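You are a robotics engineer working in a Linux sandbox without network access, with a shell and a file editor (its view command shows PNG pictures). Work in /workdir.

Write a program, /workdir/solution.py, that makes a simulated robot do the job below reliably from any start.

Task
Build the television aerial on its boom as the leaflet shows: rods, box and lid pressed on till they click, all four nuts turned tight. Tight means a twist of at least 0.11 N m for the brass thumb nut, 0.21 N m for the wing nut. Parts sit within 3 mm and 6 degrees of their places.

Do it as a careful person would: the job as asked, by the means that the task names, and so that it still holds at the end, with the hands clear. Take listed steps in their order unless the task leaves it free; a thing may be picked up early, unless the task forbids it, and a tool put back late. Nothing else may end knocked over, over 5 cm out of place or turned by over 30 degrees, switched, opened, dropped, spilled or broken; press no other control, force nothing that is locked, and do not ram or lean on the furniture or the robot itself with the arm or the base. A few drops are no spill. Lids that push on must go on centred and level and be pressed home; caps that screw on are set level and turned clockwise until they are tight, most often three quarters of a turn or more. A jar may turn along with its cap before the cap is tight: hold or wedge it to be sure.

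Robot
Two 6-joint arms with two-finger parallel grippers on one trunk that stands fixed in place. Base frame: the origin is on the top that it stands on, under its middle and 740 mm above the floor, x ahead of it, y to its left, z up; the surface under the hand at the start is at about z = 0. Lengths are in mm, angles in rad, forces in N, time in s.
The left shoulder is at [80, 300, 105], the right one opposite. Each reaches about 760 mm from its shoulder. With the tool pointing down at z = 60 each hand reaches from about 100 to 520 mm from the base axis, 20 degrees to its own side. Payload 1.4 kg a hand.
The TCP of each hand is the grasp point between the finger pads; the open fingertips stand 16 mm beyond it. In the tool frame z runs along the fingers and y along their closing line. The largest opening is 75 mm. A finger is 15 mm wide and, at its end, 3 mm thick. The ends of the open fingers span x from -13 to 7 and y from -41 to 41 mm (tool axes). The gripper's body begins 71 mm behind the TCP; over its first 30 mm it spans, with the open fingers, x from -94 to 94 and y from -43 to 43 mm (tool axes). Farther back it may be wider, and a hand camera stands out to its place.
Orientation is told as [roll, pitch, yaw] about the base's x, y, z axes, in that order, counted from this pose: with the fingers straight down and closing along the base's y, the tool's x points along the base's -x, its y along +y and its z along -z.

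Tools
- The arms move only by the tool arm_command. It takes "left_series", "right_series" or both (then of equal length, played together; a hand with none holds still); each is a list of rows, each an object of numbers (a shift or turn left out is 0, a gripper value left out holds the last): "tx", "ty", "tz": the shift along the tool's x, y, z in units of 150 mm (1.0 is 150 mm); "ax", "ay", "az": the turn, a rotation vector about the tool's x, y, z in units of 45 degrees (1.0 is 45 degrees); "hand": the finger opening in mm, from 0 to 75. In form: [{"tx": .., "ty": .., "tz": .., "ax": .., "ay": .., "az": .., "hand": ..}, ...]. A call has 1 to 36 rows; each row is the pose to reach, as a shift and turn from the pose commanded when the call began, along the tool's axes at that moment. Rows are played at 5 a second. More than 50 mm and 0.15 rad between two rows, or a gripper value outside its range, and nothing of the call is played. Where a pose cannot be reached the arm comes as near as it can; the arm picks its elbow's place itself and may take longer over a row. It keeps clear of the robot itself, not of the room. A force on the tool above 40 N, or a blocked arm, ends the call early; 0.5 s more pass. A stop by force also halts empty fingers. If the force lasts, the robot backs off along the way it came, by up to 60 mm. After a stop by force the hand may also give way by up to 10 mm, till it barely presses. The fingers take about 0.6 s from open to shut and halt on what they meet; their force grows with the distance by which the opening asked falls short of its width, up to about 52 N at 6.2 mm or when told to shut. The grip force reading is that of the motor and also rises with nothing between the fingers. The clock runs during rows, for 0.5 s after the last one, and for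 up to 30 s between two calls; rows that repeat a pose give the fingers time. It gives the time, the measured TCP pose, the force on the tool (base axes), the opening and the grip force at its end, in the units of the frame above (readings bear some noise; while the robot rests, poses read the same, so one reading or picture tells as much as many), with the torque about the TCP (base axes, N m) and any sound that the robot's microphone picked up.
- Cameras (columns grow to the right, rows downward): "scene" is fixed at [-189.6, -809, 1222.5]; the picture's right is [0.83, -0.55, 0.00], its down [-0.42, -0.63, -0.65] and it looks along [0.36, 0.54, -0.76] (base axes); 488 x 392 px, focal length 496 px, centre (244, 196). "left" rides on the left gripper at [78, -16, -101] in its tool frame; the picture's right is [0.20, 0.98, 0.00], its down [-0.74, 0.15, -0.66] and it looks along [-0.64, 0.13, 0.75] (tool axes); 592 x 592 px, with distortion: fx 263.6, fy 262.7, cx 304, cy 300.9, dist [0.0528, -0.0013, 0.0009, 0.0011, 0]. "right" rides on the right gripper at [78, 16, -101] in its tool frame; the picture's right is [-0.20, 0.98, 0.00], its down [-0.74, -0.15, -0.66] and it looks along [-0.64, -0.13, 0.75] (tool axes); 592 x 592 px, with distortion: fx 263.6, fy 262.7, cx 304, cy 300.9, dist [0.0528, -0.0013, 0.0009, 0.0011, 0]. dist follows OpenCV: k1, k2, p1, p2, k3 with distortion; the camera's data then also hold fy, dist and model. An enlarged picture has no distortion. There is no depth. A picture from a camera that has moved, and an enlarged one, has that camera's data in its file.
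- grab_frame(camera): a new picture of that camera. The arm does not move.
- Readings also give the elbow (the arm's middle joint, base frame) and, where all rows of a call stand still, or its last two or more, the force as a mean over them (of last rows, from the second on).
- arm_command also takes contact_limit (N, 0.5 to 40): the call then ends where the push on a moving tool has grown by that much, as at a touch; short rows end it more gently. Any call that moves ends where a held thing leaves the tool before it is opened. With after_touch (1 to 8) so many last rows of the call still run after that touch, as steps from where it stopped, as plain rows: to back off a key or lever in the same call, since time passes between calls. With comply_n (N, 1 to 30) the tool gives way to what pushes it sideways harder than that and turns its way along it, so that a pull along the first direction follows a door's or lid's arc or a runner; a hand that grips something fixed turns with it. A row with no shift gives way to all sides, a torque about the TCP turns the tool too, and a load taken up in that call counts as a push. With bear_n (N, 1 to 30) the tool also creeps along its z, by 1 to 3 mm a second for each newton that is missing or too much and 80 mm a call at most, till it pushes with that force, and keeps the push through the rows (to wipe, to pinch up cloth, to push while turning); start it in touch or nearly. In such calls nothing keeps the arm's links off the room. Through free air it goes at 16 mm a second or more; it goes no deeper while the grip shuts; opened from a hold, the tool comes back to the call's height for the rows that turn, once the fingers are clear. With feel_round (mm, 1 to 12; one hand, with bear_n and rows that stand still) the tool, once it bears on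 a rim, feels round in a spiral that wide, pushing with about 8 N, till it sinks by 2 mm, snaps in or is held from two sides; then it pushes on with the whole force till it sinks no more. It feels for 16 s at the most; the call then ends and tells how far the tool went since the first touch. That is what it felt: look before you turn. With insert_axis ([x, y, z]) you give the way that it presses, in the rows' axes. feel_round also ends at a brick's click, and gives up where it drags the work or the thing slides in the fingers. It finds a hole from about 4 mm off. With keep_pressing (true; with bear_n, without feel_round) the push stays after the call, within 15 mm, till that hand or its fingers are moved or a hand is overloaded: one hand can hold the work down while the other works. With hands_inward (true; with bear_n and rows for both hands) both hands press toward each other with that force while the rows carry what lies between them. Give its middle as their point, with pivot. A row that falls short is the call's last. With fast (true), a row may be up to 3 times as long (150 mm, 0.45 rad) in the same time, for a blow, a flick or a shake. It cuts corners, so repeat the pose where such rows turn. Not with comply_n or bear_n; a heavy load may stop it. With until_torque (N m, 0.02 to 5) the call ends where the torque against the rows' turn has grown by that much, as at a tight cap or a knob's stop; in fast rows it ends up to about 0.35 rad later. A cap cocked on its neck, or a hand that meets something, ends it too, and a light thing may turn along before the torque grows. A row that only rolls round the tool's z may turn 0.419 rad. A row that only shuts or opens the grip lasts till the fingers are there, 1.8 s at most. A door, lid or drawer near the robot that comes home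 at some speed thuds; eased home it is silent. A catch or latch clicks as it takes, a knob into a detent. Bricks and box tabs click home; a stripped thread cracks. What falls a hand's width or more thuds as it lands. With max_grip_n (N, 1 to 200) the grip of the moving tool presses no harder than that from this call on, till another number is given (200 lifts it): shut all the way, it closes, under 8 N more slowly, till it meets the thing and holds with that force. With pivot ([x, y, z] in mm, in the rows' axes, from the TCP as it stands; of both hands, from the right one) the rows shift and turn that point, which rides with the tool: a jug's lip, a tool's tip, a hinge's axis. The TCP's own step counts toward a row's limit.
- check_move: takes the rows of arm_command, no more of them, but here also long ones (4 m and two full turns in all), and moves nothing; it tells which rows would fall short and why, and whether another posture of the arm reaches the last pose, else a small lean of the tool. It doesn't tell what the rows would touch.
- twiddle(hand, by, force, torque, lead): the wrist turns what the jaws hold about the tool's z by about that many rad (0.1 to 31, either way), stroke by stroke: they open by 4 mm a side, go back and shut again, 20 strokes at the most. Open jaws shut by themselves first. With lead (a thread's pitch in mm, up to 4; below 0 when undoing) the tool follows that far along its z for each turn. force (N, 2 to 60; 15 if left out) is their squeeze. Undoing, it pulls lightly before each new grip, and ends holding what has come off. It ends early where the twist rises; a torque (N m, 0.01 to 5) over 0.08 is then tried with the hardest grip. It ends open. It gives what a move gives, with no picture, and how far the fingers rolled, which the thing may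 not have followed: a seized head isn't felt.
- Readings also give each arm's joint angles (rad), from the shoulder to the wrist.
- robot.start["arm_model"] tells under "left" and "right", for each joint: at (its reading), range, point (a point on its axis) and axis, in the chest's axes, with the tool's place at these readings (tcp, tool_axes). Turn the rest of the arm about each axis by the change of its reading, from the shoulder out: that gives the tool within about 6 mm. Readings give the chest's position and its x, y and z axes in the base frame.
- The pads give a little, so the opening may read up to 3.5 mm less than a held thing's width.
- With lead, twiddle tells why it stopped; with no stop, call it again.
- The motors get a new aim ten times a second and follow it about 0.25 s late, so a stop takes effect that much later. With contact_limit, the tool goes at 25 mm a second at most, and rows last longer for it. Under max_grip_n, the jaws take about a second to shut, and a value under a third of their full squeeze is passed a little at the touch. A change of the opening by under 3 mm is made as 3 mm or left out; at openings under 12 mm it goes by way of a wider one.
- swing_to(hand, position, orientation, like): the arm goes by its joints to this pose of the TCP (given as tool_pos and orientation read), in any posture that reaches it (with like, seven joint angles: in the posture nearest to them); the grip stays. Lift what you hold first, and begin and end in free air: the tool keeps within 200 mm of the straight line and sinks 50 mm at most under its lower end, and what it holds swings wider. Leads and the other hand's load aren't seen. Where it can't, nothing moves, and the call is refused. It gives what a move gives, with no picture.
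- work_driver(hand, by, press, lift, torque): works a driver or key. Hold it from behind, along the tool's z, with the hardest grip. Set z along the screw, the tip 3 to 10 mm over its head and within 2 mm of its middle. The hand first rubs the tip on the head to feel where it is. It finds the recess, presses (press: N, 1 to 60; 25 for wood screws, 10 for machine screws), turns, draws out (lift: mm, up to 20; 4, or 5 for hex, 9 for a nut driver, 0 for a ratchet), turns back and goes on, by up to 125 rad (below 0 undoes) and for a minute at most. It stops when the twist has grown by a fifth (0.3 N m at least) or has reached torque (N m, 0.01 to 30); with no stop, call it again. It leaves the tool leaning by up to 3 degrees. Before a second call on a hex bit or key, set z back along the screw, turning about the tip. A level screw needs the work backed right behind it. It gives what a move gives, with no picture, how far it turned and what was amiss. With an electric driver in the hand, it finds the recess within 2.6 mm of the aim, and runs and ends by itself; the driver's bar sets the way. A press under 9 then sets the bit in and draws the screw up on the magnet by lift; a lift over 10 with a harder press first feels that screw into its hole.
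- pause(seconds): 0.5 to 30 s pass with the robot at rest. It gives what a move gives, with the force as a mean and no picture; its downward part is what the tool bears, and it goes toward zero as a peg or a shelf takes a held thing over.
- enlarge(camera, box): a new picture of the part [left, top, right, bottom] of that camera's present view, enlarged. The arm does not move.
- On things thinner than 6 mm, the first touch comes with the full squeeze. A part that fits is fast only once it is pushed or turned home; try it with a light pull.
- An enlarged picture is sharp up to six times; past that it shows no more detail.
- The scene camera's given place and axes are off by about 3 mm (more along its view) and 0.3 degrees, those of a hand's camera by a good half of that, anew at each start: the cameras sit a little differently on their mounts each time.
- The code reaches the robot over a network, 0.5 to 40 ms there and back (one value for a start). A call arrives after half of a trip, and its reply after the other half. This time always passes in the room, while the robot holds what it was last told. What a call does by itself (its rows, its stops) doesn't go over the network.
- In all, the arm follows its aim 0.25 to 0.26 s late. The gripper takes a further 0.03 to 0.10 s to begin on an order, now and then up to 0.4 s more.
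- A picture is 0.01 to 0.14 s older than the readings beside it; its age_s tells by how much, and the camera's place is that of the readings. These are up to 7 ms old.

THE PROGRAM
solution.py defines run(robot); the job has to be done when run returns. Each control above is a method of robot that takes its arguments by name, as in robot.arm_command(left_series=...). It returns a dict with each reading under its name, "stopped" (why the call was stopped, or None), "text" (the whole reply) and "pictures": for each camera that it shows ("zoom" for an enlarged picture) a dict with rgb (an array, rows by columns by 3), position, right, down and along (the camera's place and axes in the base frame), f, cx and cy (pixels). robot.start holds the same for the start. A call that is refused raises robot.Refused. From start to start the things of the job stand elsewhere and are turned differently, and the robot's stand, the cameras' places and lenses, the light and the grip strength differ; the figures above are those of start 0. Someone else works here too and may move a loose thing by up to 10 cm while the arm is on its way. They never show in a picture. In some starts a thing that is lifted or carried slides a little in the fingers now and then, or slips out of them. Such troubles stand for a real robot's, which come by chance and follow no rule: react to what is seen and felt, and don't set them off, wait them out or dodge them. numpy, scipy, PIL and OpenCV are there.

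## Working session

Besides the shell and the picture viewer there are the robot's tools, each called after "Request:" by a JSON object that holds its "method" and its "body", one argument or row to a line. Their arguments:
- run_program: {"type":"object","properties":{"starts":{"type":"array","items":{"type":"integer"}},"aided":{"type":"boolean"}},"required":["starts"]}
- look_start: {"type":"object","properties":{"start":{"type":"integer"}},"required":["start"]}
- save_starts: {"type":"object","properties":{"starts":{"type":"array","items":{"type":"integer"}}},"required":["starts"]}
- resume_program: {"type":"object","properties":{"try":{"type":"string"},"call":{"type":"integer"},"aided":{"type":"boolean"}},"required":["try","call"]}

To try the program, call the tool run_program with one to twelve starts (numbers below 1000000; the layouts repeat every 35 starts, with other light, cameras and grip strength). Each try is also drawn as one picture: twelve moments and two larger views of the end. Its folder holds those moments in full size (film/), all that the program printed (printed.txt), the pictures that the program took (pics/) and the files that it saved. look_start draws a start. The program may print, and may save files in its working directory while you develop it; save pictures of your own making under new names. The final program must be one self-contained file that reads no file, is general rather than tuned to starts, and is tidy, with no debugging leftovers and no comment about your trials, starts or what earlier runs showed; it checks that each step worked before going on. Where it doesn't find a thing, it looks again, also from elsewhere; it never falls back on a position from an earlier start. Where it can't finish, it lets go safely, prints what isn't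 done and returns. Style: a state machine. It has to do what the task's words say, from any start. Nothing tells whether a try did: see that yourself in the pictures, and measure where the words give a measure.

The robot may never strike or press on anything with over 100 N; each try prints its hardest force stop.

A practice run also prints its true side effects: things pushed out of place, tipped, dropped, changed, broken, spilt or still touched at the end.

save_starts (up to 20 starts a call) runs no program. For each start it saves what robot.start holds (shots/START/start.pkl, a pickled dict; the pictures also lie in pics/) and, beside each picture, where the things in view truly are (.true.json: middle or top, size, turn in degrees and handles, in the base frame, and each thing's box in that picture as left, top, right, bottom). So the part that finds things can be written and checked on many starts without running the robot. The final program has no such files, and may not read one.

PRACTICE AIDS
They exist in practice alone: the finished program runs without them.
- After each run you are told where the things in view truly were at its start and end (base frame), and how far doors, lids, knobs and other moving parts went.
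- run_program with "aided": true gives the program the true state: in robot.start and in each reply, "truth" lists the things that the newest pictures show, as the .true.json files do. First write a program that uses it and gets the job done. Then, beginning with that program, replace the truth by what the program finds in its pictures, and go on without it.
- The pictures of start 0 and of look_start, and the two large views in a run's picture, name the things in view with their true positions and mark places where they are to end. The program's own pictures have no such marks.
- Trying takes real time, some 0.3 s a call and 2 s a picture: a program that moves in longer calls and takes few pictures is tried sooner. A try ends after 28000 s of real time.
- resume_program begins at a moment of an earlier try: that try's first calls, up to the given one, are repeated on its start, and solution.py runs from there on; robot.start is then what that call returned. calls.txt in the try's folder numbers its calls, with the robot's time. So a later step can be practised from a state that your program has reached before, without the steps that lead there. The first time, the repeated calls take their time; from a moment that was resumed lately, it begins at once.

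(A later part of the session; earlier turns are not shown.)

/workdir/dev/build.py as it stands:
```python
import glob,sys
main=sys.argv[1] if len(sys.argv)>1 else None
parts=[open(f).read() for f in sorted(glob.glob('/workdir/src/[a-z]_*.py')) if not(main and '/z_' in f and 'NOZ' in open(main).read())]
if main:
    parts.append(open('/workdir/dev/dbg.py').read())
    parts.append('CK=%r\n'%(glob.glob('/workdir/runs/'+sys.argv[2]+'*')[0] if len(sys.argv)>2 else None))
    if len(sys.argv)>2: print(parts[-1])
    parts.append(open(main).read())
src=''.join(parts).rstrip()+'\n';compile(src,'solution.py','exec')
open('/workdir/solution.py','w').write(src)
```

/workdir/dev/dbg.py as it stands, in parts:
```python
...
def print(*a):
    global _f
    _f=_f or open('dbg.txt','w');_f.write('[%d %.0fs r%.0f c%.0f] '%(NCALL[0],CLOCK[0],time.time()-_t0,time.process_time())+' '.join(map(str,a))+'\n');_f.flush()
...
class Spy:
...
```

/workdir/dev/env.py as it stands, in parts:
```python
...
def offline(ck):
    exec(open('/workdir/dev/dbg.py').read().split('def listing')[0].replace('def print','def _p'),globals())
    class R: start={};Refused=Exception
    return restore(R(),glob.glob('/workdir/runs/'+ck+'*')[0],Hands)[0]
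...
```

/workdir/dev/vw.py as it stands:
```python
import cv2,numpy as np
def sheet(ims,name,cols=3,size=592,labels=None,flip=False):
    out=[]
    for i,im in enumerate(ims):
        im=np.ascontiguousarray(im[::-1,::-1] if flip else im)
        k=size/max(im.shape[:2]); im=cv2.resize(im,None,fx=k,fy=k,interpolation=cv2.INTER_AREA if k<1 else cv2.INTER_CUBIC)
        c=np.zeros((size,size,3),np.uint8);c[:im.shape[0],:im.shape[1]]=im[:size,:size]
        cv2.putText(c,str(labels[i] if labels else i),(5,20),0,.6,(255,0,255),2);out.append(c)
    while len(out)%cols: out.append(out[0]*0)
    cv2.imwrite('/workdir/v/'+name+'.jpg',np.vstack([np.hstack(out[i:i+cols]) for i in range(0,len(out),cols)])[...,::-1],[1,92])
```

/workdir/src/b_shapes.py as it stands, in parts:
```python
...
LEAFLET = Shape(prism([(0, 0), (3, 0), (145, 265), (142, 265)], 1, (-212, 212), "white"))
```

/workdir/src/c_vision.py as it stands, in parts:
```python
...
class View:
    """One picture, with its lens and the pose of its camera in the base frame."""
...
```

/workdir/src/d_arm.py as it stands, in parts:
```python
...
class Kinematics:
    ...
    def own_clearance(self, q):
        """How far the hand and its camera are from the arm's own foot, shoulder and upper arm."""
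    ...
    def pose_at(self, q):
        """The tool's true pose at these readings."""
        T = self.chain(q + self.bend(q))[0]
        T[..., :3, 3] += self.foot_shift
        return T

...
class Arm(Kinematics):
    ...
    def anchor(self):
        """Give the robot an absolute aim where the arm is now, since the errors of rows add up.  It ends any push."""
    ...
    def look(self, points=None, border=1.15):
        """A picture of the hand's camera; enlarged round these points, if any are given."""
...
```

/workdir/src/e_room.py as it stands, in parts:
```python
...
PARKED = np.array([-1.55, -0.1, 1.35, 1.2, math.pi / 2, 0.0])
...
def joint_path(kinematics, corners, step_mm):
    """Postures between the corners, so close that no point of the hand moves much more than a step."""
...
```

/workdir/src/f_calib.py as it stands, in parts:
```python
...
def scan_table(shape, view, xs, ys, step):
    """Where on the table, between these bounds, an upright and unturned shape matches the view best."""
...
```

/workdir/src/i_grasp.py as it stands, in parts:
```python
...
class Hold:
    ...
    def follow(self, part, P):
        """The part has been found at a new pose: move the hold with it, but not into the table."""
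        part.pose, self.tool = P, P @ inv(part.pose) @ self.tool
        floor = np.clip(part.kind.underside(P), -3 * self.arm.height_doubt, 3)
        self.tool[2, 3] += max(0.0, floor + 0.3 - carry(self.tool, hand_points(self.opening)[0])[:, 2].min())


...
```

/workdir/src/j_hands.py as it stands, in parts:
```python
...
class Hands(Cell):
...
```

View /workdir/v/a.jpg

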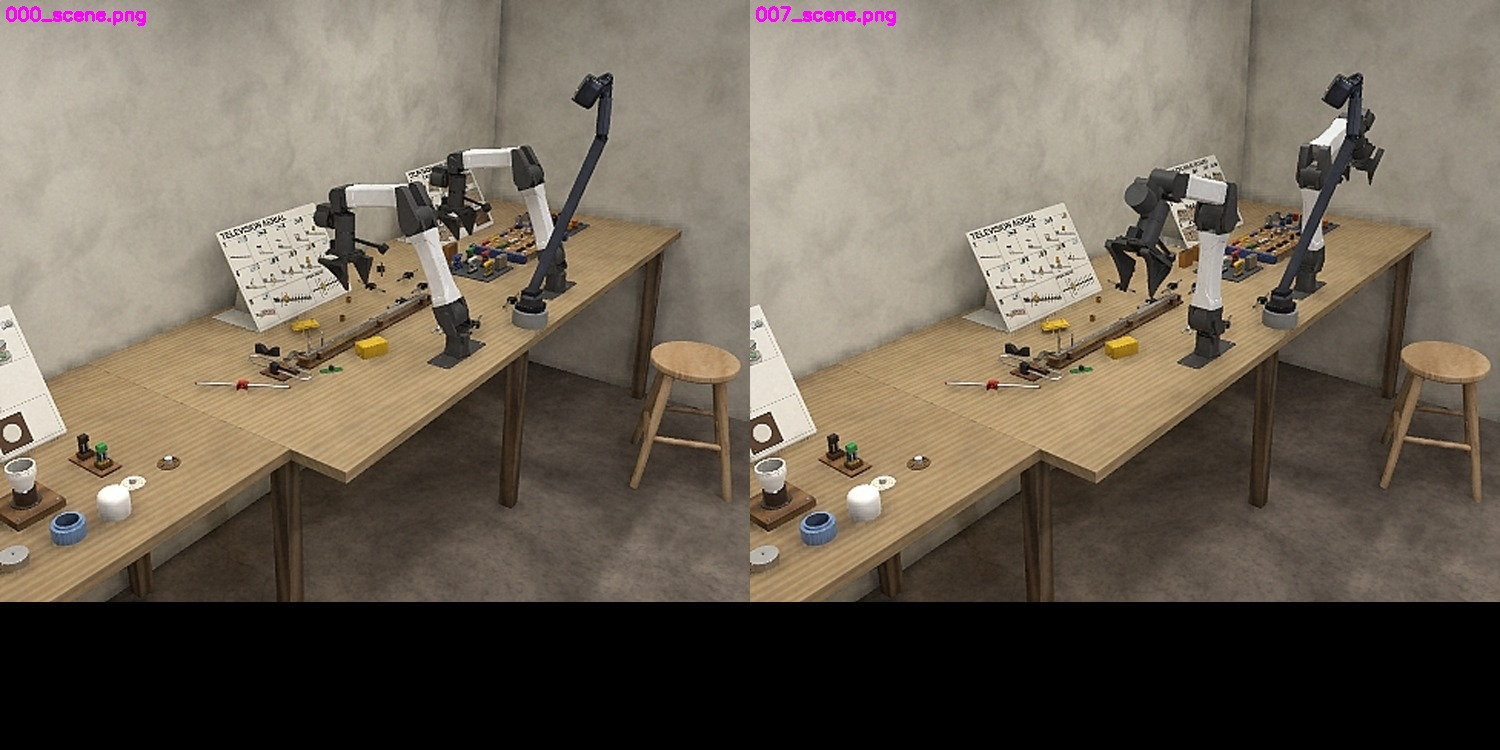

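```bash
cd /workdir; sed -n 1,31p src/f_calib.py; sed -n 78,139p src/f_calib.py; ls shots | tr '\n' ' '; python - <<'E'
import pickle,glob,os,numpy as np
seen={}
for f in sorted(glob.glob('runs/*/start.pkl'))+sorted(glob.glob('shots/*/start.pkl')):
    n=int(f.split('/')[1].split('start')[-1])
    if n in seen: continue
    p=pickle.load(open(f,'rb'))['pictures']['scene'];seen[n]=(np.round(p['position']).astype(int).tolist(),round(p['f']))
print(' '.join('%d:%s'%(n,str(seen[n]).replace(' ','')) for n in sorted(seen)))
E
```

```text
# ---------------------------------------------------------------------------
# Finding the boom, and learning from it how far the arms' readings are off
# ---------------------------------------------------------------------------

JOINT_NOISE = 0.09 * DEG


def scan_table(shape, view, xs, ys, step):
    """Where on the table, between these bounds, an upright and unturned shape matches the view best."""
    found = [(0.0, shift(xs[0], ys[0], 0))]
    for middle in range(int(ys[0]) + 25, int(ys[1]), 50):
        line = outline(shape, shift(np.mean(xs), middle, 0), view, count=400)
        poses = [shift(x, y, 0) for x in np.arange(*xs, step) for y in np.arange(middle - 25, middle + 25, step)]
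        if len(line.points) > 100:
            scores = match(line, poses, view, step)
            found.append((scores.max(), poses[np.argmax(scores)]))
    start = max(found, key=lambda item: item[0])[1]
    result = fit(shape, start, [view], trust((10, 10, 2), (0.2, 0.2, 1.5)), spreads=step * np.geomspace(1.2, 0.3, 6))
    return level(result.pose), result.score


def scene_view(robot, points=None):
    """A picture of the scene camera; enlarged round these points, if any are given."""
    if points is None:
        return View(robot.grab_frame(camera="scene")["pictures"]["scene"])
    lens = View(robot.start["pictures"]["scene"])
    uv = np.clip(lens.project(points), 0, lens.size)
    size = lens.size * max(np.max(np.ptp(uv, axis=0) / lens.size), 1 / 6)
    corner = np.clip((uv.min(0) + uv.max(0) - size) / 2, 0, lens.size - size)
    return View(robot.enlarge(camera="scene", box=[int(v) for v in (*corner, *(corner + size))])["pictures"]["zoom"])

class Calibration:
    """Least squares over both arms' errors and the boom's place on the table."""

    def __init__(self, arms, boom):
        self.arms, self.boom, self.sightings = arms, boom, []
        self.mean = np.r_[ERROR_MEAN, ERROR_MEAN, boom[:2, 3], math.atan2(boom[1, 0], boom[0, 0])]
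        self.spread = np.r_[ERROR_SPREAD, ERROR_SPREAD, 12, 18, 0.5 * DEG]
        self.values, self.covariance = self.mean.copy(), np.diag(self.spread ** 2)

    def slopes(self, arm, q):
        """How the boom, as seen from this posture, departs from its pose with each unknown, and by noise."""
        to_boom = lever(self.boom[:3, 3] - arm.pose_at(q)[:3, 3])
        own = to_boom @ arm.error_slopes(q)
        A = np.zeros((6, len(self.values)))
        first = self.arms.index(arm) * len(ERROR_MEAN)
        A[:, first:first + len(ERROR_MEAN)], A[:, -3:] = own, -np.eye(6)[:, [0, 1, 5]]
        return A, JOINT_NOISE ** 2 * own[:, :6] @ own[:, :6].T + to_boom @ np.linalg.inv(trust(0.3, 0.05)) @ to_boom.T

    def doubt(self, arm):
        """Covariance of the boom's pose as this arm's camera would see it now."""
        A, noise = self.slopes(arm, arm.q)
        return A @ self.covariance @ A.T + noise

    def slide_along(self, arm, view):
        """An end of the boom may have been hidden from the scene camera: try places all along its line."""
        hand = [(gripper(round(arm.opening)), arm.pose)]
        fits = [seek(BOOM, self.boom @ shift(0, y, 0), view, 2 * self.doubt(arm), hand) for y in range(-160, 161, 40)]
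        found = max(fits, key=lambda f: f.score)
        if found.score > 0.55 and abs(found.pose[1, 3] - self.boom[1, 3]) > 35:
            self.boom[1, 3] = self.mean[-2] = self.values[-2] = found.pose[1, 3]
        return found.score > 0.55

    def sight(self, arm, view):
        """Find the boom in a view and add that to what is known.  Returns whether it was found."""
        doubt = self.doubt(arm)
        prior = np.linalg.inv(4 * doubt)
        found = seek(BOOM, self.boom, view, 4 * doubt, [(gripper(round(arm.opening)), arm.pose)])
        if found.score < 0.55 or found.seen < 150:
            return False
        info = found.info + 0.02 * prior
        seen = nudge(self.boom, np.linalg.solve(info, (found.info + prior) @ gap(self.boom, found.pose)))
        self.sightings.append((arm, arm.q, inv(arm.pose) @ seen, np.linalg.inv(info)))
        self.solve()
        return True

    def solve(self):
        for _ in range(3):
            H, g = np.diag(self.spread ** -2.0), (self.mean - self.values) / self.spread ** 2
            for arm, q, seen, covariance in self.sightings:
                A, noise = self.slopes(arm, q)
                miss, W = gap(arm.pose_at(q) @ seen, self.boom), np.linalg.inv(covariance + noise)
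                left = miss if len(self.sightings) > 8 else 0 * miss
                W = W / (1 + left @ W @ left / 30)
                H, g = H + A.T @ W @ A, g + A.T @ W @ miss
            self.covariance = np.linalg.inv(H)
            self.values = self.values + self.covariance @ g
            self.boom = pose((*self.values[-3:-1], 0), rot(Z * self.values[-1]))
            for arm, errors in zip(self.arms, np.split(self.values[:-3], 2)):
                arm.errors = errors
                arm.note(arm.reply)


0 1 10 11 12 13 14 15 16 17 18 19 2 3 4 5 6 7 8 9 0:([-190,-809,1222],496) 1:([-344,1135,1372],538) 2:([-399,-1049,1362],538) 3:([-180,-455,1287],516) 4:([-162,653,1330],525) 5:([-413,-1298,1404],538) 6:([67,511,1020],442) 7:([84,618,961],346) 8:([-182,-854,1302],522) 9:([-123,-286,992],371) 10:([-308,890,1075],538) 11:([-93,654,1346],538) 12:([-76,374,1489],446) 13:([-114,654,1333],538) 14:([-1065,1550,1561],538) 15:([59,281,1207],375) 16:([-229,-1364,1482],538) 17:([-200,609,1326],538) 18:([-951,1417,1374],538) 19:([-76,620,864],385) 20:([13,-850,896],356) 21:([-117,579,910],383) 22:([-557,684,1166],506) 23:([-281,-340,850],417) 24:([-556,-1018,1340],538) 25:([-25,546,1039],429) 26:([-214,840,1242],538) 27:([104,-469,943],370) 28:([-456,-1346,1369],538) 29:([-398,-534,1206],538) 30:([-175,-373,1353],504) 37:([-538,-1006,1303],538) 39:([-230,660,761],432) 40:([-42,874,1007],538) 49:([-117,1041,1304],470) 51:([-472,1181,1252],538)
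```

```bash
cd /workdir; sed -n 1,105p src/c_vision.py; grep -n "^def " src/c_vision.py
```

```text
# ---------------------------------------------------------------------------
# Pictures, and fitting a shape's edges to them
# ---------------------------------------------------------------------------

class View:
    """One picture, with its lens and the pose of its camera in the base frame."""
    height_doubt = 1.3                       # mm, of the camera's place

    def __init__(self, picture):
        self.rgb = np.asarray(picture["rgb"], np.uint8)
        self.size = np.array(self.rgb.shape[1::-1])
        self.f = np.array([picture["f"], picture.get("fy", picture["f"])])
        self.centre = np.array([picture["cx"], picture["cy"]]) - 0.5
        self.dist = np.array(picture.get("dist", np.zeros(5)), float)
        axes = np.array([picture["right"], picture["down"], picture["along"]]).T
        self.pose = pose(picture["position"], Rotation.from_matrix(axes).as_matrix())
        smooth = np.log(cv2.GaussianBlur(self.rgb.astype(np.float32), (0, 0), 0.9) + 14)
        self.colour = cv2.transform(smooth, np.float32([[.3, .5, .2], [1, -1, 0], [.5, .5, -1]]))

    def pixels(self, C):
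        """Pixels of points given in the camera's frame."""
        k1, k2, p1, p2, _ = self.dist
        depth = np.maximum(C[..., 2], 1.0)
        x, y = C[..., 0] / depth, C[..., 1] / depth
        r2 = np.minimum(x * x + y * y, 6.0)
        k = 1 + r2 * (k1 + k2 * r2)
        return np.stack([x * k + 2 * p1 * x * y + p2 * (r2 + 2 * x * x),
                         y * k + 2 * p2 * x * y + p1 * (r2 + 2 * y * y)], -1) * self.f + self.centre

    def project(self, P):
        return self.pixels(carry(inv(self.pose), P))

    def rays(self, uv):
        """Directions in the base frame of the given pixels."""
        uv = np.asarray(uv, float)
        C = np.concatenate([(uv - self.centre) / self.f, np.ones(uv.shape[:-1] + (1,))], -1)
        for _ in range(8):
            C[..., :2] += 0.85 * (uv - self.pixels(C)) / self.f
        return C @ self.pose[:3, :3].T

    def inside(self, uv, border=0):
        return np.all((uv >= border) & (uv <= self.size - 1 - border), axis=-1)

    @functools.lru_cache(8)
    def padded_field(self, shrink):
        return np.pad(self.edge_field(shrink), ((32, 33), (32, 33), (0, 0)))

    @functools.lru_cache(2)
    def edge_field(self, shrink):
        """Cosine and sine of twice the gradient's angle, faded out where there is no clear edge."""
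        small = cv2.resize(self.colour, None, fx=shrink, fy=shrink, interpolation=cv2.INTER_AREA)
        gx, gy = cv2.Sobel(small, cv2.CV_32F, 1, 0) / 8, cv2.Sobel(small, cv2.CV_32F, 0, 1) / 8
        xx, xy, yy = (gx * gx).sum(2), (gx * gy).sum(2), (gy * gy).sum(2)
        return cv2.GaussianBlur(np.dstack([xx - yy, 2 * xy]) / (xx + yy + 0.03 ** 2)[..., None], (0, 0), 0.8)

    def sharpness(self):
        return np.linalg.norm(np.hypot(cv2.Sobel(self.colour, -1, 1, 0), cv2.Sobel(self.colour, -1, 0, 1)), axis=2) / 8

    def ground(self, uv, z):
        """Where the lines of sight of these pixels come down to a height."""
        rays = self.rays(uv)
        return self.pose[:3, 3] + rays * ((z - self.pose[2, 3]) / np.minimum(rays[..., 2:], -0.05))

    def over_table(self, function):
        """For each pixel, a smooth function of the place that it shows just above the table."""
        grid = (np.stack(np.meshgrid(np.arange(32), np.arange(32)), -1) + 0.5) * self.size / 32
        return cv2.resize(function(self.ground(grid, 9)).astype(np.float32), self.size.tolist())

    def cover(self, solids):
        """Which pixels show any of these convex solids."""
        mask = np.zeros(self.size[::-1], np.uint8)
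        for points in solids:
            C = carry(inv(self.pose), points)
            if len(C) <= 8:
                C = np.linspace(C[:, None], C[None], 12).reshape(-1, 3)
            C = C[C[:, 2] > np.maximum(0.4 * np.hypot(C[:, 0], C[:, 1]), 15)]
            if len(C):
                cv2.fillConvexPoly(mask, cv2.convexHull(np.rint(self.pixels(C) * 4).astype(np.int32)), 1, shift=2)
        return mask

    def read(self, uv, image=None):
        uv = np.ascontiguousarray(uv, np.float32)
        flat = cv2.remap(self.colour if image is None else image, uv.reshape(len(uv), -1, 2), None,
                         cv2.INTER_LINEAR, borderMode=cv2.BORDER_REPLICATE)
        return flat.reshape(uv.shape[:-1] + (-1,))


@dataclass
class Outline:
    """Points on the visible edges of a shape, with their directions, in the shape's frame."""
    points: np.ndarray
    ways: np.ndarray
    tones: np.ndarray
    inward: np.ndarray


def outline(shape, T, view, blockers=(), count=300):
    """Sample the edges that the view shows of the shape at pose T, save those behind blockers."""
    eye = carry(inv(T), view.pose[:3, 3])
    a, b, n1, n2 = (shape.edges[:, i:i + 3] for i in (0, 3, 6, 9))
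    front1, front2 = (np.einsum("ij,ij->i", n, eye - a) / np.linalg.norm(eye - a, axis=1) for n in (n1, n2))
    rim = (front1 > 0) != (front2 > 0)
    shown = np.flatnonzero(rim | ((np.minimum(front1, front2) > 0.05) & (shape.edges[:, 12] > 0)))
    to_camera = inv(view.pose) @ T
98:def outline(shape, T, view, blockers=(), count=300):
127:def trace(line, T, view):
137:def contrast(view, uv, normal, reach):
146:def edge_offsets(view, uv, normal, spread):
158:def slopes(line, T, view, normal):
175:def trust(shift_mm, turn_deg, axes=np.eye(3)):
182:def fit(shape, start, views, prior, blockers=(), spreads=(1.5, 1.0, 0.6, 0.35, 0.2, 0.2), expected=None, count=300):
216:def match(line, poses, view, spread):
228:def sweep(line, T, view, reach, grain):
245:def swung(view, T, was, now):
251:def slide(shape, starts, view, reach, blockers=(), count=160, keep=3):
258:def seek(shape, expected, view, covariance, blockers=(), count=400):
```

```bash
cd /workdir; export OMP_NUM_THREADS=1 OPENBLAS_NUM_THREADS=1; cat > dev/t97.py <<'E'
from env import *
seen=set()
for d in sorted(glob.glob('/workdir/runs/0[34]*'))[::-1]:
    n=int(d.split('start')[-1]);cks=sorted(glob.glob(d+'/ck*'))
    if n in seen or not cks or not os.path.exists(d+'/pics/007_scene.png'): continue
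    seen.add(n);c=pickle.load(open(cks[0],'rb'));p=json.load(open(d+'/pics/007_scene.json'));p['rgb']=cv2.imread(d+'/pics/007_scene.png')[...,::-1]
    T,s=scan_table(LEAFLET,View(p),(520,650),(-550,550),6);b=c['boom']
    print('%d: boom %.0f %.0f %.1f leaf %.0f %.0f %.0f s%.2f'%(n,b[0,3],b[1,3],math.degrees(math.atan2(b[1,0],b[0,0])),T[0,3]-b[0,3],T[1,3]-b[1,3],math.degrees(math.atan2(T[1,0],T[0,0])),s),end=' | ')
cell=offline('047_start30/ck');arm=cell.arms[0];arm.errors*=0
print();print(arm.pose_at(np.r_[0,PARKED[1:]]),arm.home)
E
python dev/t97.py; sed -n 214,277p src/c_vision.py
```

```text
30: boom 330 321 0.1 leaf 231 24 2 s0.91 | 29: boom 329 121 -0.3 leaf 262 6 -0 s0.88 | 28: boom 330 -179 -0.2 leaf 265 -13 1 s0.78 | 27: boom 332 215 -0.1 leaf 252 -3 -1 s0.91 | 26: boom 328 -29 -0.1 leaf 257 -41 0 s0.93 | 25: boom 328 20 0.2 leaf 231 -44 1 s0.92 | 24: boom 330 71 -0.1 leaf 263 2 -1 s0.93 | 23: boom 280 272 0.0 leaf 260 -8 -0 s0.95 | 22: boom 332 -175 -0.1 leaf 253 -6 0 s0.94 | 21: boom 329 -79 -0.1 leaf 256 -9 0 s0.89 | 20: boom 329 -179 -0.1 leaf 253 -38 1 s0.94 | 7: boom 327 21 -0.1 leaf 252 -2 1 s0.90 | 6: boom 328 -79 -0.3 leaf 257 -10 0 s0.91 | 51: boom 328 -184 -0.1 leaf 252 -8 -0 s0.92 | 49: boom 329 221 0.3 leaf 255 -3 2 s0.83 | 40: boom 330 -179 -0.0 leaf 252 1 0 s0.96 | 39: boom 329 -179 -0.0 leaf 258 -2 -0 s0.77 | 37: boom 328 73 0.1 leaf 248 44 -2 s0.93 | 18: boom 329 -79 -0.0 leaf 268 -22 -1 s0.78 | 17: boom 329 -29 -0.0 leaf 246 -14 -2 s0.97 | 13: boom 329 -79 -0.1 leaf 265 -12 -0 s0.93 | 11: boom 329 -79 0.0 leaf 253 -10 0 s0.88 | 10: boom 329 -78 0.1 leaf 257 -13 1 s0.95 | 9: boom 332 219 -0.1 leaf 233 58 2 s0.95 | 3: boom 324 322 0.2 leaf 247 -5 0 s0.95 | 19: boom 326 -74 0.4 leaf 240 -11 -0 s0.96 | 15: boom 332 18 -0.5 leaf 235 -474 -1 s0.72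 | 12: boom 321 23 -0.4 leaf 248 -28 1 s0.77 | 0: boom 341 20 0.0 leaf 236 1 -0 s0.92 | 8: boom 333 -177 -0.2 leaf 251 13 -2 s0.90 | 5: boom 330 -177 0.0 leaf 251 -6 -0 s0.94 | 4: boom 318 -179 -0.6 leaf 255 -5 0 s0.82 | 2: boom 325 71 -0.1 leaf 249 27 -2 s0.92 | 16: boom 321 -178 0.1 leaf 260 -15 -1 s0.94 | 14: boom 331 219 -0.4 leaf 224 9 2 s0.86 | 1: boom 327 -78 -0.1 leaf 259 -12 1 s0.91 | 
[[ -0.77   0.     0.64 386.75]
 [  0.     1.     0.   299.9 ]
 [ -0.64   0.    -0.77 288.65]
 [  0.     0.     0.     1.  ]] [0.01 0.44 1.33 1.38 1.56 0.01]


def match(line, poses, view, spread):
    """For each pose, the share of the outline that lies on edges, give or take spread (mm)."""
    M = inv(view.pose) @ np.array(poses)
    C = np.einsum("kij,nj->kni", M[:, :3, :3], line.points) + M[:, None, :3, 3]
    uv = view.pixels(C)
    way = view.pixels(C + 0.2 * np.einsum("kij,nj->kni", M[:, :3, :3], line.ways)) - uv
    way /= np.linalg.norm(way, axis=2, keepdims=True) + 1e-12
    shrink = min(1.0, 1.5 * np.median(C[..., 2]) / (spread * view.f[0]))
    across = view.read((uv + 0.5) * shrink - 0.5, view.edge_field(shrink))
    return np.mean((way[..., 1] ** 2 - way[..., 0] ** 2) * across[..., 0] - 2 * way[..., 0] * way[..., 1] * across[..., 1], 1)


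def sweep(line, T, view, reach, grain):
    """Shift an outline across the view, by up to reach mm in steps of about grain mm, to where it matches best.

    Returns the score, and the pose with its pixel before and after the shift."""
    uv, normal, scales = trace(line, T, view)
    scale, inside = np.median(scales), view.inside(uv)
    shrink = min(1.0, 1.25 ** -round(math.log(grain * scale, 1.25)))
    n = min(int(reach * scale * shrink) + 1, 30)
    windows = np.lib.stride_tricks.sliding_window_view(view.padded_field(shrink), (2 * n + 1, 2 * n + 1), (0, 1))
    u, v = np.rint((uv[inside] + 0.5) * shrink - 0.5).astype(int).T + 32 - n
    turns = np.c_[normal[:, 0] ** 2 - normal[:, 1] ** 2, 2 * normal[:, 0] * normal[:, 1]][inside].astype(np.float32)
    dy, dx = np.mgrid[-n:n + 1, -n:n + 1]
    score = np.tensordot(turns, windows[v, u], 2) / len(uv) * (1 - 0.1 * (dx ** 2 + dy ** 2) / n ** 2)
    best, middle = np.argmax(score), uv.mean(0)
    return score.flat[best], (T, middle, middle + np.array([dx.flat[best], dy.flat[best]]) / shrink)


def swung(view, T, was, now):
    """The pose, swung about the camera so that what showed at one pixel shows at another."""
    eye, (was, now) = view.pose[:3, 3], view.rays([was, now])
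    return pose(eye, rot(cross(unit(was), unit(now)))) @ pose(-eye) @ T


def slide(shape, starts, view, reach, blockers=(), count=160, keep=3):
    """The poses at which the shape matches best, when shifted across the view by up to reach mm from each start."""
    lines = [(outline(shape, T, view, blockers, count), T) for T in starts]
    found = [sweep(line, T, view, reach, reach / 24) for line, T in lines if len(line.points) >= 10]
    return [swung(view, *shifted) for _, shifted in sorted(found, key=lambda item: -item[0])[:keep]]


def seek(shape, expected, view, covariance, blockers=(), count=400):
    """Fit a shape whose pose is known within this covariance, from the likeliest of many starts."""
    line = outline(shape, expected, view, blockers, 200)
    if len(line.points) < 10:
        return Fit(expected, 0.0, 0, np.zeros((6, 6)))
    middle = carry(expected, line.points.mean(0))
    to_middle, ray = lever(middle - expected[:3, 3]), unit(middle - view.pose[:3, 3])
    there = to_middle @ covariance @ to_middle.T
    across = np.eye(3) - np.outer(ray, ray)
    reach = 1.7 * math.sqrt(np.linalg.eigvalsh(across @ there[:3, :3] @ across)[-1])
    spin, step = 1.5 * math.sqrt(ray @ there[3:, 3:] @ ray), 1.5 / line.points.std(0).max()
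    turned = [pose(middle) @ turn(ray, k * step) @ pose(-middle) @ expected
              for k in range(-int(spin / step), int(spin / step) + 1)]
    starts = [expected] + slide(shape, turned, view, max(reach, 1.5), blockers)
    first = min(max(reach / 3, 1.0), 4.0)
    fits = [fit(shape, T, [view], np.linalg.inv(covariance), blockers, np.geomspace(first, 0.25, 8), expected, count)
            for T in starts]
    return max(fits, key=lambda found: found.score)
```

```bash
cd /workdir; export OMP_NUM_THREADS=1 OPENBLAS_NUM_THREADS=1; cat > dev/t98.py <<'E'
from env import *
cell=offline('047_start30/ck');arm=cell.arms[0];arm.errors*=0
for q in ([0,-0.35,1.75,1.45,1.57,0],[0,-0.25,1.65,1.45,1.57,0],[0,-0.15,1.55,1.45,1.57,0],[0,-0.3,1.6,1.5,1.57,0],[0,-0.4,1.75,1.5,1.57,0]):
    T=arm.pose_at(np.array(q));C=T@arm.mount;print(q,T[:3,3],T[:3,2],'cam',C[:3,3],arm.own_clearance(np.array(q)))
E
python dev/t98.py
cat > dev/ml.py <<'E'
def run(robot):
    robot=Spy(robot);cell=Hands(robot);out=[]
    L=np.array([0,-0.3,1.65,1.5,math.pi/2,0])
    for arm in cell.arms:
        arm.anchor();arm.follow(joint_path(arm,[arm.q,L],36),free=True)
        v=arm.look();out.append((arm.side,arm.q,{k:x for k,x in vars(v).items() if k!='colour'}))
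        arm.follow(joint_path(arm,[arm.q,PARKED],36),free=True)
    pickle.dump((out,dict(robot.start)),open('lookout.pkl','wb'))
E
python dev/build.py dev/ml.py
```

```text
[0, -0.35, 1.75, 1.45, 1.57, 0] [247.78 299.77 210.86] [ 0.29 -0.   -0.96] cam [142.83 284.16 287.62] 63.054652939181764
[0, -0.25, 1.65, 1.45, 1.57, 0] [272.99 299.77 218.66] [ 0.29 -0.   -0.96] cam [168.04 284.16 295.42] 73.77533633845172
[0, -0.15, 1.55, 1.45, 1.57, 0] [298.85 299.77 223.9 ] [ 0.29 -0.   -0.96] cam [193.9  284.16 300.66] 83.389189610009
[0, -0.3, 1.6, 1.5, 1.57, 0] [261.18 299.77 239.31] [ 0.33 -0.   -0.94] cam [152.53 284.16 310.72] 71.44365536171506
[0, -0.4, 1.75, 1.5, 1.57, 0] [230.17 299.77 217.46] [ 0.29 -0.   -0.96] cam [125.22 284.16 294.21] 56.85884591188392
```

```bash
cd /workdir; sed -i 's/L=np.array(\[0,-0.3,1.65,1.5,/L=np.array([0,-0.4,1.6,1.48,/' dev/ml.py; python dev/build.py dev/ml.py
```

```text
(no output)
```

Request:
{"method": "run_program", "body": {
  "starts": [31,23,15,4,30,12,0,14],
  "aided": true
}}

```text
start 31: the program ran to its end; ended at 14 s after 8 calls; force stops 0; side effects: none; picture: runs/048_start31/film.png
truly, at the start (base frame, mm): folded dipole middle [355.0, 668.0, 20.0], turned -90.0 degrees; matching board middle [261.0, 579.0, 7.0], turned 145.0 degrees; mast clamp block middle [460.0, 602.0, 11.0], turned -167.0 degrees; mast clamp strap middle [388.0, 576.0, 8.0], turned -100.0 degrees; short aerial rod middle [333.0, -76.0, 14.0], turned 17.0 degrees; short aerial rod middle [404.0, -55.0, 8.0], turned 6.0 degrees; short aerial rod middle [116.0, -113.0, 8.0], turned 7.0 degrees; short aerial rod middle [111.0, 119.0, 8.0], turned -162.0 degrees; short aerial rod middle [499.0, -115.0, 8.0],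 turned 4.0 degrees; short aerial rod middle [609.0, -112.0, 8.0], turned -144.0 degrees; short aerial rod middle [536.0, 43.0, 8.0], turned -104.0 degrees; short aerial rod middle [381.0, 95.0, 8.0], turned 174.0 degrees; long reflector rod middle [371.0, 782.0, 8.0], turned -59.0 degrees; junction box base middle [487.0, 421.0, 19.0], turned -30.0 degrees; brass thumb nut middle [442.0, 307.0, 9.0], turned 163.0 degrees; junction box lid middle [240.0, 438.0, 18.0], turned -20.0 degrees
truly, at the end (base frame, mm): folded dipole middle [355.0, 668.0, 20.0], turned -90.0 degrees; matching board middle [261.0, 579.0, 7.0], turned 145.0 degrees; mast clamp block middle [460.0, 602.0, 11.0], turned -167.0 degrees; mast clamp strap middle [388.0, 576.0, 8.0], turned -100.0 degrees; short aerial rod middle [404.0, -55.0, 8.0], turned 6.0 degrees; short aerial rod middle [116.0, -113.0, 8.0], turned 7.0 degrees; short aerial rod middle [499.0, -115.0, 8.0], turned 4.0 degrees; short aerial rod middle [609.0, -112.0, 8.0], turned -144.0 degrees; short aerial rod middle [536.0, 43.0, 8.0], turned -104.0 degrees; short aerial rod middle [381.0, 95.0, 8.0], turned 174.0 degrees; long reflector rod middle [371.0, 782.0, 8.0], turned -59.0 degrees; junction box base middle [487.0, 421.0, 19.0], turned -30.0 degrees; brass thumb nut middle [517.0, 182.0, 9.0], turned -108.0 degrees; brass thumb nut middle [442.0, 307.0, 9.0], turned 163.0 degrees; junction box lid middle [240.0, 438.0, 18.0], turned -20.0 degrees

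start 23: the program ran to its end; ended at 15 s after 8 calls; force stops 0; side effects: none; picture: runs/048_start23/film.png
truly, at the start (base frame, mm): folded dipole middle [428.0, 458.0, 11.0], turned 7.0 degrees; matching board middle [332.0, 495.0, 7.0], turned 152.0 degrees; mast clamp block middle [425.0, 717.0, 11.0], turned -89.0 degrees; mast clamp strap middle [500.0, 604.0, 8.0], turned -2.0 degrees; short aerial rod middle [126.0, -56.0, 8.0], turned 151.0 degrees; short aerial rod middle [106.0, -167.0, 8.0], turned 92.0 degrees; short aerial rod middle [44.0, 169.0, 8.0], turned -69.0 degrees; short aerial rod middle [515.0, -175.0, 8.0], turned -178.0 degrees; short aerial rod middle [297.0, -121.0, 8.0], turned -81.0 degrees; short aerial rod middle [413.0, 55.0, 8.0], turned -12.0 degrees; short aerial rod middle [568.0, -60.0, 8.0], turned -85.0 degrees; short aerial rod middle [403.0, 267.0, 8.0], turned -93.0 degrees; long reflector rod middle [167.0, 656.0, 8.0], turned 14.0 degrees; brass thumb nut middle [168.0, 261.0, 9.0], turned 155.0 degrees; junction box lid middle [615.0, 567.0, 18.0], turned -130.0 degrees; wing nut middle [317.0, 197.0, 5.0], turned -82.0 degrees
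truly, at the end (base frame, mm): folded dipole middle [428.0, 458.0, 11.0], turned 7.0 degrees; matching board middle [332.0, 495.0, 7.0], turned 152.0 degrees; mast clamp block middle [425.0, 717.0, 11.0], turned -89.0 degrees; mast clamp strap middle [500.0, 604.0, 8.0], turned -2.0 degrees; short aerial rod middle [126.0, -56.0, 8.0], turned 151.0 degrees; short aerial rod middle [106.0, -167.0, 8.0], turned 92.0 degrees; short aerial rod middle [44.0, 169.0, 8.0], turned -69.0 degrees; short aerial rod middle [515.0, -175.0, 8.0], turned -178.0 degrees; short aerial rod middle [297.0, -121.0, 8.0], turned -81.0 degrees; short aerial rod middle [413.0, 55.0, 8.0], turned -12.0 degrees; short aerial rod middle [568.0, -60.0, 8.0], turned -85.0 degrees; short aerial rod middle [403.0, 267.0, 8.0], turned -93.0 degrees; long reflector rod middle [167.0, 656.0, 8.0], turned 14.0 degrees; brass thumb nut middle [168.0, 261.0, 9.0], turned 155.0 degrees; brass thumb nut middle [511.0, 507.0, 9.0], turned -13.0 degrees; junction box lid middle [615.0, 567.0, 18.0], turned -130.0 degrees

start 15: the program ran to its end; ended at 14 s after 8 calls; force stops 0; side effects: none; picture: runs/048_start15/film.png
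truly, at the start (base frame, mm): folded dipole middle [355.0, 368.0, 20.0], turned -90.0 degrees; matching board middle [198.0, 39.0, 7.0], turned -177.0 degrees; mast clamp block middle [567.0, 265.0, 11.0], turned -155.0 degrees; mast clamp strap middle [515.0, 416.0, 8.0], turned 73.0 degrees; short aerial rod middle [184.0, -163.0, 8.0], turned 153.0 degrees; short aerial rod middle [259.0, -333.0, 8.0], turned 116.0 degrees; short aerial rod middle [368.0, -392.0, 14.0], turned -9.0 degrees; short aerial rod middle [431.0, -147.0, 8.0], turned -93.0 degrees; short aerial rod middle [505.0, -266.0, 8.0], turned 1.0 degrees; short aerial rod middle [435.0, -286.0, 8.0], turned 12.0 degrees; short aerial rod middle [459.0, -56.0, 8.0], turned 75.0 degrees; long reflector rod middle [414.0, 545.0, 8.0], turned 5.0 degrees; junction box base middle [647.0, 427.0, 19.0], turned 156.0 degrees; junction box lid middle [440.0, 165.0, 18.0], turned 150.0 degrees; wing nut middle [273.0, -157.0, 5.0], turned -30.0 degrees; wing nut middle [561.0, -288.0, 5.0], turned 48.0 degrees
truly, at the end (base frame, mm): folded dipole middle [355.0, 368.0, 20.0], turned -90.0 degrees; matching board middle [198.0, 39.0, 7.0], turned -177.0 degrees; mast clamp block middle [567.0, 265.0, 11.0], turned -155.0 degrees; mast clamp strap middle [515.0, 416.0, 8.0], turned 73.0 degrees; short aerial rod middle [184.0, -163.0, 8.0], turned 153.0 degrees; short aerial rod middle [259.0, -333.0, 8.0], turned 116.0 degrees; short aerial rod middle [368.0, -392.0, 14.0], turned -9.0 degrees; short aerial rod middle [431.0, -147.0, 8.0], turned -93.0 degrees; short aerial rod middle [226.0, -452.0, 8.0], turned 37.0 degrees; short aerial rod middle [505.0, -266.0, 8.0], turned 1.0 degrees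; short aerial rod middle [435.0, -286.0, 8.0], turned 12.0 degrees; short aerial rod middle [459.0, -56.0, 8.0], turned 75.0 degrees; long reflector rod middle [414.0, 545.0, 8.0], turned 5.0 degrees; junction box base middle [647.0, 427.0, 19.0], turned 156.0 degrees; junction box lid middle [440.0, 165.0, 18.0], turned 150.0 degrees; wing nut middle [273.0, -157.0, 5.0], turned -30.0 degrees

start 4: the program ran to its end; ended at 14 s after 8 calls; force stops 0; side effects: none; picture: runs/048_start4/film.png
truly, at the start (base frame, mm): folded dipole middle [193.0, 98.0, 11.0], turned -46.0 degrees; matching board middle [426.0, -19.0, 7.0], turned 29.0 degrees; mast clamp block middle [610.0, 104.0, 11.0], turned 12.0 degrees; mast clamp strap middle [466.0, 93.0, 8.0], turned -93.0 degrees; short aerial rod middle [559.0, -620.0, 8.0], turned -145.0 degrees; short aerial rod middle [163.0, -318.0, 8.0], turned -155.0 degrees; short aerial rod middle [72.0, -630.0, 8.0], turned -40.0 degrees; short aerial rod middle [489.0, -317.0, 8.0], turned -11.0 degrees; short aerial rod middle [406.0, -557.0, 8.0], turned 165.0 degrees; short aerial rod middle [220.0, -191.0, 8.0], turned 55.0 degrees; short aerial rod middle [387.0, -328.0, 8.0], turned -174.0 degrees; long reflector rod middle [612.0, 308.0, 8.0], turned -172.0 degrees; junction box base middle [290.0, 283.0, 19.0], turned 4.0 degrees; brass thumb nut middle [460.0, -218.0, 9.0], turned 5.0 degrees; brass thumb nut middle [196.0, -70.0, 9.0], turned 14.0 degrees; junction box lid middle [481.0, -138.0, 18.0], turned 95.0 degrees
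truly, at the end (base frame, mm): folded dipole middle [193.0, 98.0, 11.0], turned -46.0 degrees; matching board middle [426.0, -19.0, 7.0], turned 29.0 degrees; mast clamp block middle [610.0, 104.0, 11.0], turned 12.0 degrees; mast clamp strap middle [466.0, 93.0, 8.0], turned -93.0 degrees; short aerial rod middle [559.0, -620.0, 8.0], turned -145.0 degrees; short aerial rod middle [163.0, -318.0, 8.0], turned -155.0 degrees; short aerial rod middle [72.0, -630.0, 8.0], turned -40.0 degrees; short aerial rod middle [566.0, -481.0, 8.0], turned 73.0 degrees; short aerial rod middle [489.0, -317.0, 8.0], turned -11.0 degrees; short aerial rod middle [406.0, -557.0, 8.0], turned 165.0 degrees; short aerial rod middle [220.0, -191.0, 8.0], turned 55.0 degrees; short aerial rod middle [387.0, -328.0, 8.0], turned -174.0 degrees; long reflector rod middle [612.0, 308.0, 8.0], turned -172.0 degrees; junction box base middle [290.0, 283.0, 19.0], turned 4.0 degrees; brass thumb nut middle [460.0, -218.0, 9.0], turned 5.0 degrees; brass thumb nut middle [196.0, -70.0, 9.0], turned 14.0 degrees

start 30: the program ran to its end; ended at 14 s after 8 calls; force stops 0; side effects: none; picture: runs/048_start30/film.png
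truly, at the start (base frame, mm): folded dipole middle [355.0, 668.0, 20.0], turned -90.0 degrees; matching board middle [513.0, 624.0, 7.0], turned -79.0 degrees; mast clamp block middle [569.0, 739.0, 11.0], turned 69.0 degrees; mast clamp strap middle [430.0, 453.0, 8.0], turned -47.0 degrees; short aerial rod middle [239.0, 109.0, 8.0], turned -7.0 degrees; short aerial rod middle [128.0, -44.0, 8.0], turned 71.0 degrees; short aerial rod middle [119.0, 120.0, 8.0], turned 38.0 degrees; short aerial rod middle [307.0, -88.0, 8.0], turned 154.0 degrees; short aerial rod middle [418.0, -57.0, 8.0], turned -169.0 degrees; short aerial rod middle [503.0, -133.0, 8.0], turned 160.0 degrees; short aerial rod middle [644.0, 33.0, 8.0], turned -130.0 degrees; short aerial rod middle [466.0, 63.0, 8.0], turned 94.0 degrees; long reflector rod middle [320.0, 856.0, 8.0], turned 51.0 degrees; junction box base middle [120.0, 463.0, 19.0], turned 126.0 degrees; brass thumb nut middle [500.0, 118.0, 9.0], turned -36.0 degrees; brass thumb nut middle [458.0, 229.0, 9.0], turned 99.0 degrees
truly, at the end (base frame, mm): folded dipole middle [355.0, 668.0, 20.0], turned -90.0 degrees; matching board middle [513.0, 624.0, 7.0], turned -79.0 degrees; mast clamp block middle [569.0, 739.0, 11.0], turned 69.0 degrees; mast clamp strap middle [430.0, 453.0, 8.0], turned -47.0 degrees; short aerial rod middle [239.0, 109.0, 8.0], turned -7.0 degrees; short aerial rod middle [128.0, -44.0, 8.0], turned 71.0 degrees; short aerial rod middle [119.0, 120.0, 8.0], turned 38.0 degrees; short aerial rod middle [307.0, -88.0, 8.0], turned 154.0 degrees; short aerial rod middle [418.0, -57.0, 8.0], turned -169.0 degrees; short aerial rod middle [503.0, -133.0, 8.0], turned 160.0 degrees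; short aerial rod middle [644.0, 33.0, 8.0], turned -130.0 degrees; short aerial rod middle [466.0, 63.0, 8.0], turned 94.0 degrees; long reflector rod middle [320.0, 856.0, 8.0], turned 51.0 degrees; brass thumb nut middle [500.0, 118.0, 9.0], turned -36.0 degrees; brass thumb nut middle [458.0, 229.0, 9.0], turned 99.0 degrees; junction box lid middle [445.0, 297.0, 18.0], turned 170.0 degrees

start 12: the program ran to its end; ended at 14 s after 8 calls; force stops 0; side effects: none; picture: runs/048_start12/film.png
truly, at the start (base frame, mm): folded dipole middle [194.0, 53.0, 11.0], turned 3.0 degrees; matching board middle [507.0, 20.0, 7.0], turned 47.0 degrees; mast clamp block middle [629.0, 308.0, 11.0], turned -157.0 degrees; mast clamp strap middle [471.0, 370.0, 8.0], turned -19.0 degrees; short aerial rod middle [119.0, -163.0, 8.0], turned -132.0 degrees; short aerial rod middle [247.0, -392.0, 8.0], turned 112.0 degrees; short aerial rod middle [348.0, -411.0, 14.0], turned -1.0 degrees; short aerial rod middle [406.0, -405.0, 14.0], turned 12.0 degrees; short aerial rod middle [598.0, -309.0, 8.0], turned 146.0 degrees; short aerial rod middle [489.0, -197.0, 8.0], turned -23.0 degrees; short aerial rod middle [262.0, -58.0, 8.0], turned -2.0 degrees; short aerial rod middle [470.0, -382.0, 8.0], turned -7.0 degrees; long reflector rod middle [247.0, 461.0, 8.0], turned -40.0 degrees; junction box base middle [519.0, 255.0, 19.0], turned -107.0 degrees; brass thumb nut middle [520.0, 93.0, 9.0], turned -107.0 degrees; brass thumb nut middle [532.0, -67.0, 9.0], turned 38.0 degrees
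truly, at the end (base frame, mm): folded dipole middle [194.0, 53.0, 11.0], turned 3.0 degrees; matching board middle [507.0, 20.0, 7.0], turned 47.0 degrees; mast clamp block middle [629.0, 308.0, 11.0], turned -157.0 degrees; mast clamp strap middle [471.0, 370.0, 8.0], turned -19.0 degrees; short aerial rod middle [119.0, -163.0, 8.0], turned -132.0 degrees; short aerial rod middle [247.0, -392.0, 8.0], turned 112.0 degrees; short aerial rod middle [348.0, -411.0, 14.0], turned -1.0 degrees; short aerial rod middle [406.0, -405.0, 14.0], turned 12.0 degrees; short aerial rod middle [598.0, -309.0, 8.0], turned 146.0 degrees; short aerial rod middle [489.0, -197.0, 8.0], turned -23.0 degrees; short aerial rod middle [262.0, -58.0, 8.0], turned -2.0 degrees; short aerial rod middle [470.0, -382.0, 8.0], turned -7.0 degrees; long reflector rod middle [247.0, 461.0, 8.0], turned -40.0 degrees; junction box base middle [519.0, 255.0, 19.0], turned -107.0 degrees; brass thumb nut middle [520.0, 93.0, 9.0], turned -107.0 degrees; brass thumb nut middle [532.0, -67.0, 9.0], turned 38.0 degrees

start 0: the program ran to its end; ended at 14 s after 8 calls; force stops 0; side effects: none; picture: runs/048_start0/film.png
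truly, at the start (base frame, mm): folded dipole middle [476.0, 504.0, 11.0], turned -149.0 degrees; matching board middle [478.0, 52.0, 7.0], turned -87.0 degrees; mast clamp block middle [227.0, 440.0, 11.0], turned 176.0 degrees; mast clamp strap middle [687.0, 407.0, 8.0], turned 54.0 degrees; short aerial rod middle [195.0, -409.0, 8.0], turned 138.0 degrees; short aerial rod middle [196.0, -222.0, 8.0], turned -12.0 degrees; short aerial rod middle [444.0, -271.0, 8.0], turned 22.0 degrees; short aerial rod middle [582.0, -336.0, 8.0], turned 149.0 degrees; short aerial rod middle [331.0, -394.0, 8.0], turned 36.0 degrees; short aerial rod middle [587.0, -437.0, 8.0], turned -104.0 degrees; short aerial rod middle [184.0, 0.0, 8.0], turned -176.0 degrees; short aerial rod middle [416.0, -127.0, 8.0], turned -11.0 degrees; long reflector rod middle [160.0, 204.0, 8.0], turned -6.0 degrees; junction box base middle [457.0, 291.0, 19.0], turned -83.0 degrees; brass thumb nut middle [484.0, -77.0, 9.0], turned 167.0 degrees; junction box lid middle [494.0, 162.0, 18.0], turned 69.0 degrees
truly, at the end (base frame, mm): folded dipole middle [476.0, 504.0, 11.0], turned -149.0 degrees; matching board middle [478.0, 52.0, 7.0], turned -87.0 degrees; mast clamp block middle [227.0, 440.0, 11.0], turned 176.0 degrees; mast clamp strap middle [687.0, 407.0, 8.0], turned 54.0 degrees; short aerial rod middle [444.0, -271.0, 8.0], turned 22.0 degrees; short aerial rod middle [582.0, -336.0, 8.0], turned 149.0 degrees; short aerial rod middle [331.0, -394.0, 8.0], turned 36.0 degrees; short aerial rod middle [587.0, -437.0, 8.0], turned -104.0 degrees; short aerial rod middle [184.0, 0.0, 8.0], turned -176.0 degrees; short aerial rod middle [416.0, -127.0, 8.0], turned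 -11.0 degrees; long reflector rod middle [160.0, 204.0, 8.0], turned -6.0 degrees; junction box base middle [457.0, 291.0, 19.0], turned -83.0 degrees; brass thumb nut middle [258.0, -124.0, 9.0], turned -39.0 degrees; brass thumb nut middle [484.0, -77.0, 9.0], turned 167.0 degrees; junction box lid middle [494.0, 162.0, 18.0], turned 69.0 degrees; wing nut middle [412.0, 167.0, 5.0], turned 132.0 degrees

start 14: the program ran to its end; ended at 14 s after 8 calls; force stops 0; side effects: none; picture: runs/048_start14/film.png
truly, at the start (base frame, mm): folded dipole middle [449.0, 571.0, 14.0], turned 91.0 degrees; matching board middle [472.0, 166.0, 7.0], turned 179.0 degrees; mast clamp block middle [604.0, 656.0, 11.0], turned -153.0 degrees; mast clamp strap middle [469.0, 457.0, 8.0], turned 74.0 degrees; short aerial rod middle [152.0, 5.0, 8.0], turned 87.0 degrees; short aerial rod middle [577.0, -212.0, 8.0], turned -14.0 degrees; short aerial rod middle [226.0, -156.0, 8.0], turned -57.0 degrees; short aerial rod middle [222.0, -63.0, 8.0], turned 78.0 degrees; short aerial rod middle [373.0, -182.0, 8.0], turned -13.0 degrees; short aerial rod middle [394.0, 130.0, 8.0], turned 179.0 degrees; short aerial rod middle [421.0, 242.0, 8.0], turned 76.0 degrees; short aerial rod middle [228.0, 83.0, 8.0], turned 84.0 degrees; long reflector rod middle [299.0, 741.0, 8.0], turned -78.0 degrees; junction box base middle [452.0, 332.0, 19.0], turned 31.0 degrees; brass thumb nut middle [382.0, 298.0, 9.0], turned -48.0 degrees; brass thumb nut middle [475.0, 58.0, 9.0], turned 161.0 degrees
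truly, at the end (base frame, mm): folded dipole middle [449.0, 571.0, 14.0], turned 91.0 degrees; matching board middle [472.0, 166.0, 7.0], turned 179.0 degrees; mast clamp block middle [604.0, 656.0, 11.0], turned -153.0 degrees; mast clamp strap middle [469.0, 457.0, 8.0], turned 74.0 degrees; short aerial rod middle [152.0, 5.0, 8.0], turned 87.0 degrees; short aerial rod middle [577.0, -212.0, 8.0], turned -14.0 degrees; short aerial rod middle [226.0, -156.0, 8.0], turned -57.0 degrees; short aerial rod middle [222.0, -63.0, 8.0], turned 78.0 degrees; short aerial rod middle [373.0, -182.0, 8.0], turned -13.0 degrees; short aerial rod middle [394.0, 130.0, 8.0], turned 179.0 degrees; short aerial rod middle [421.0, 242.0, 8.0], turned 76.0 degrees; long reflector rod middle [299.0, 741.0, 8.0], turned -78.0 degrees; junction box base middle [452.0, 332.0, 19.0], turned 31.0 degrees; brass thumb nut middle [382.0, 298.0, 9.0], turned -48.0 degrees; brass thumb nut middle [475.0, 58.0, 9.0], turned 161.0 degrees; junction box lid middle [640.0, 559.0, 18.0], turned 51.0 degrees
```

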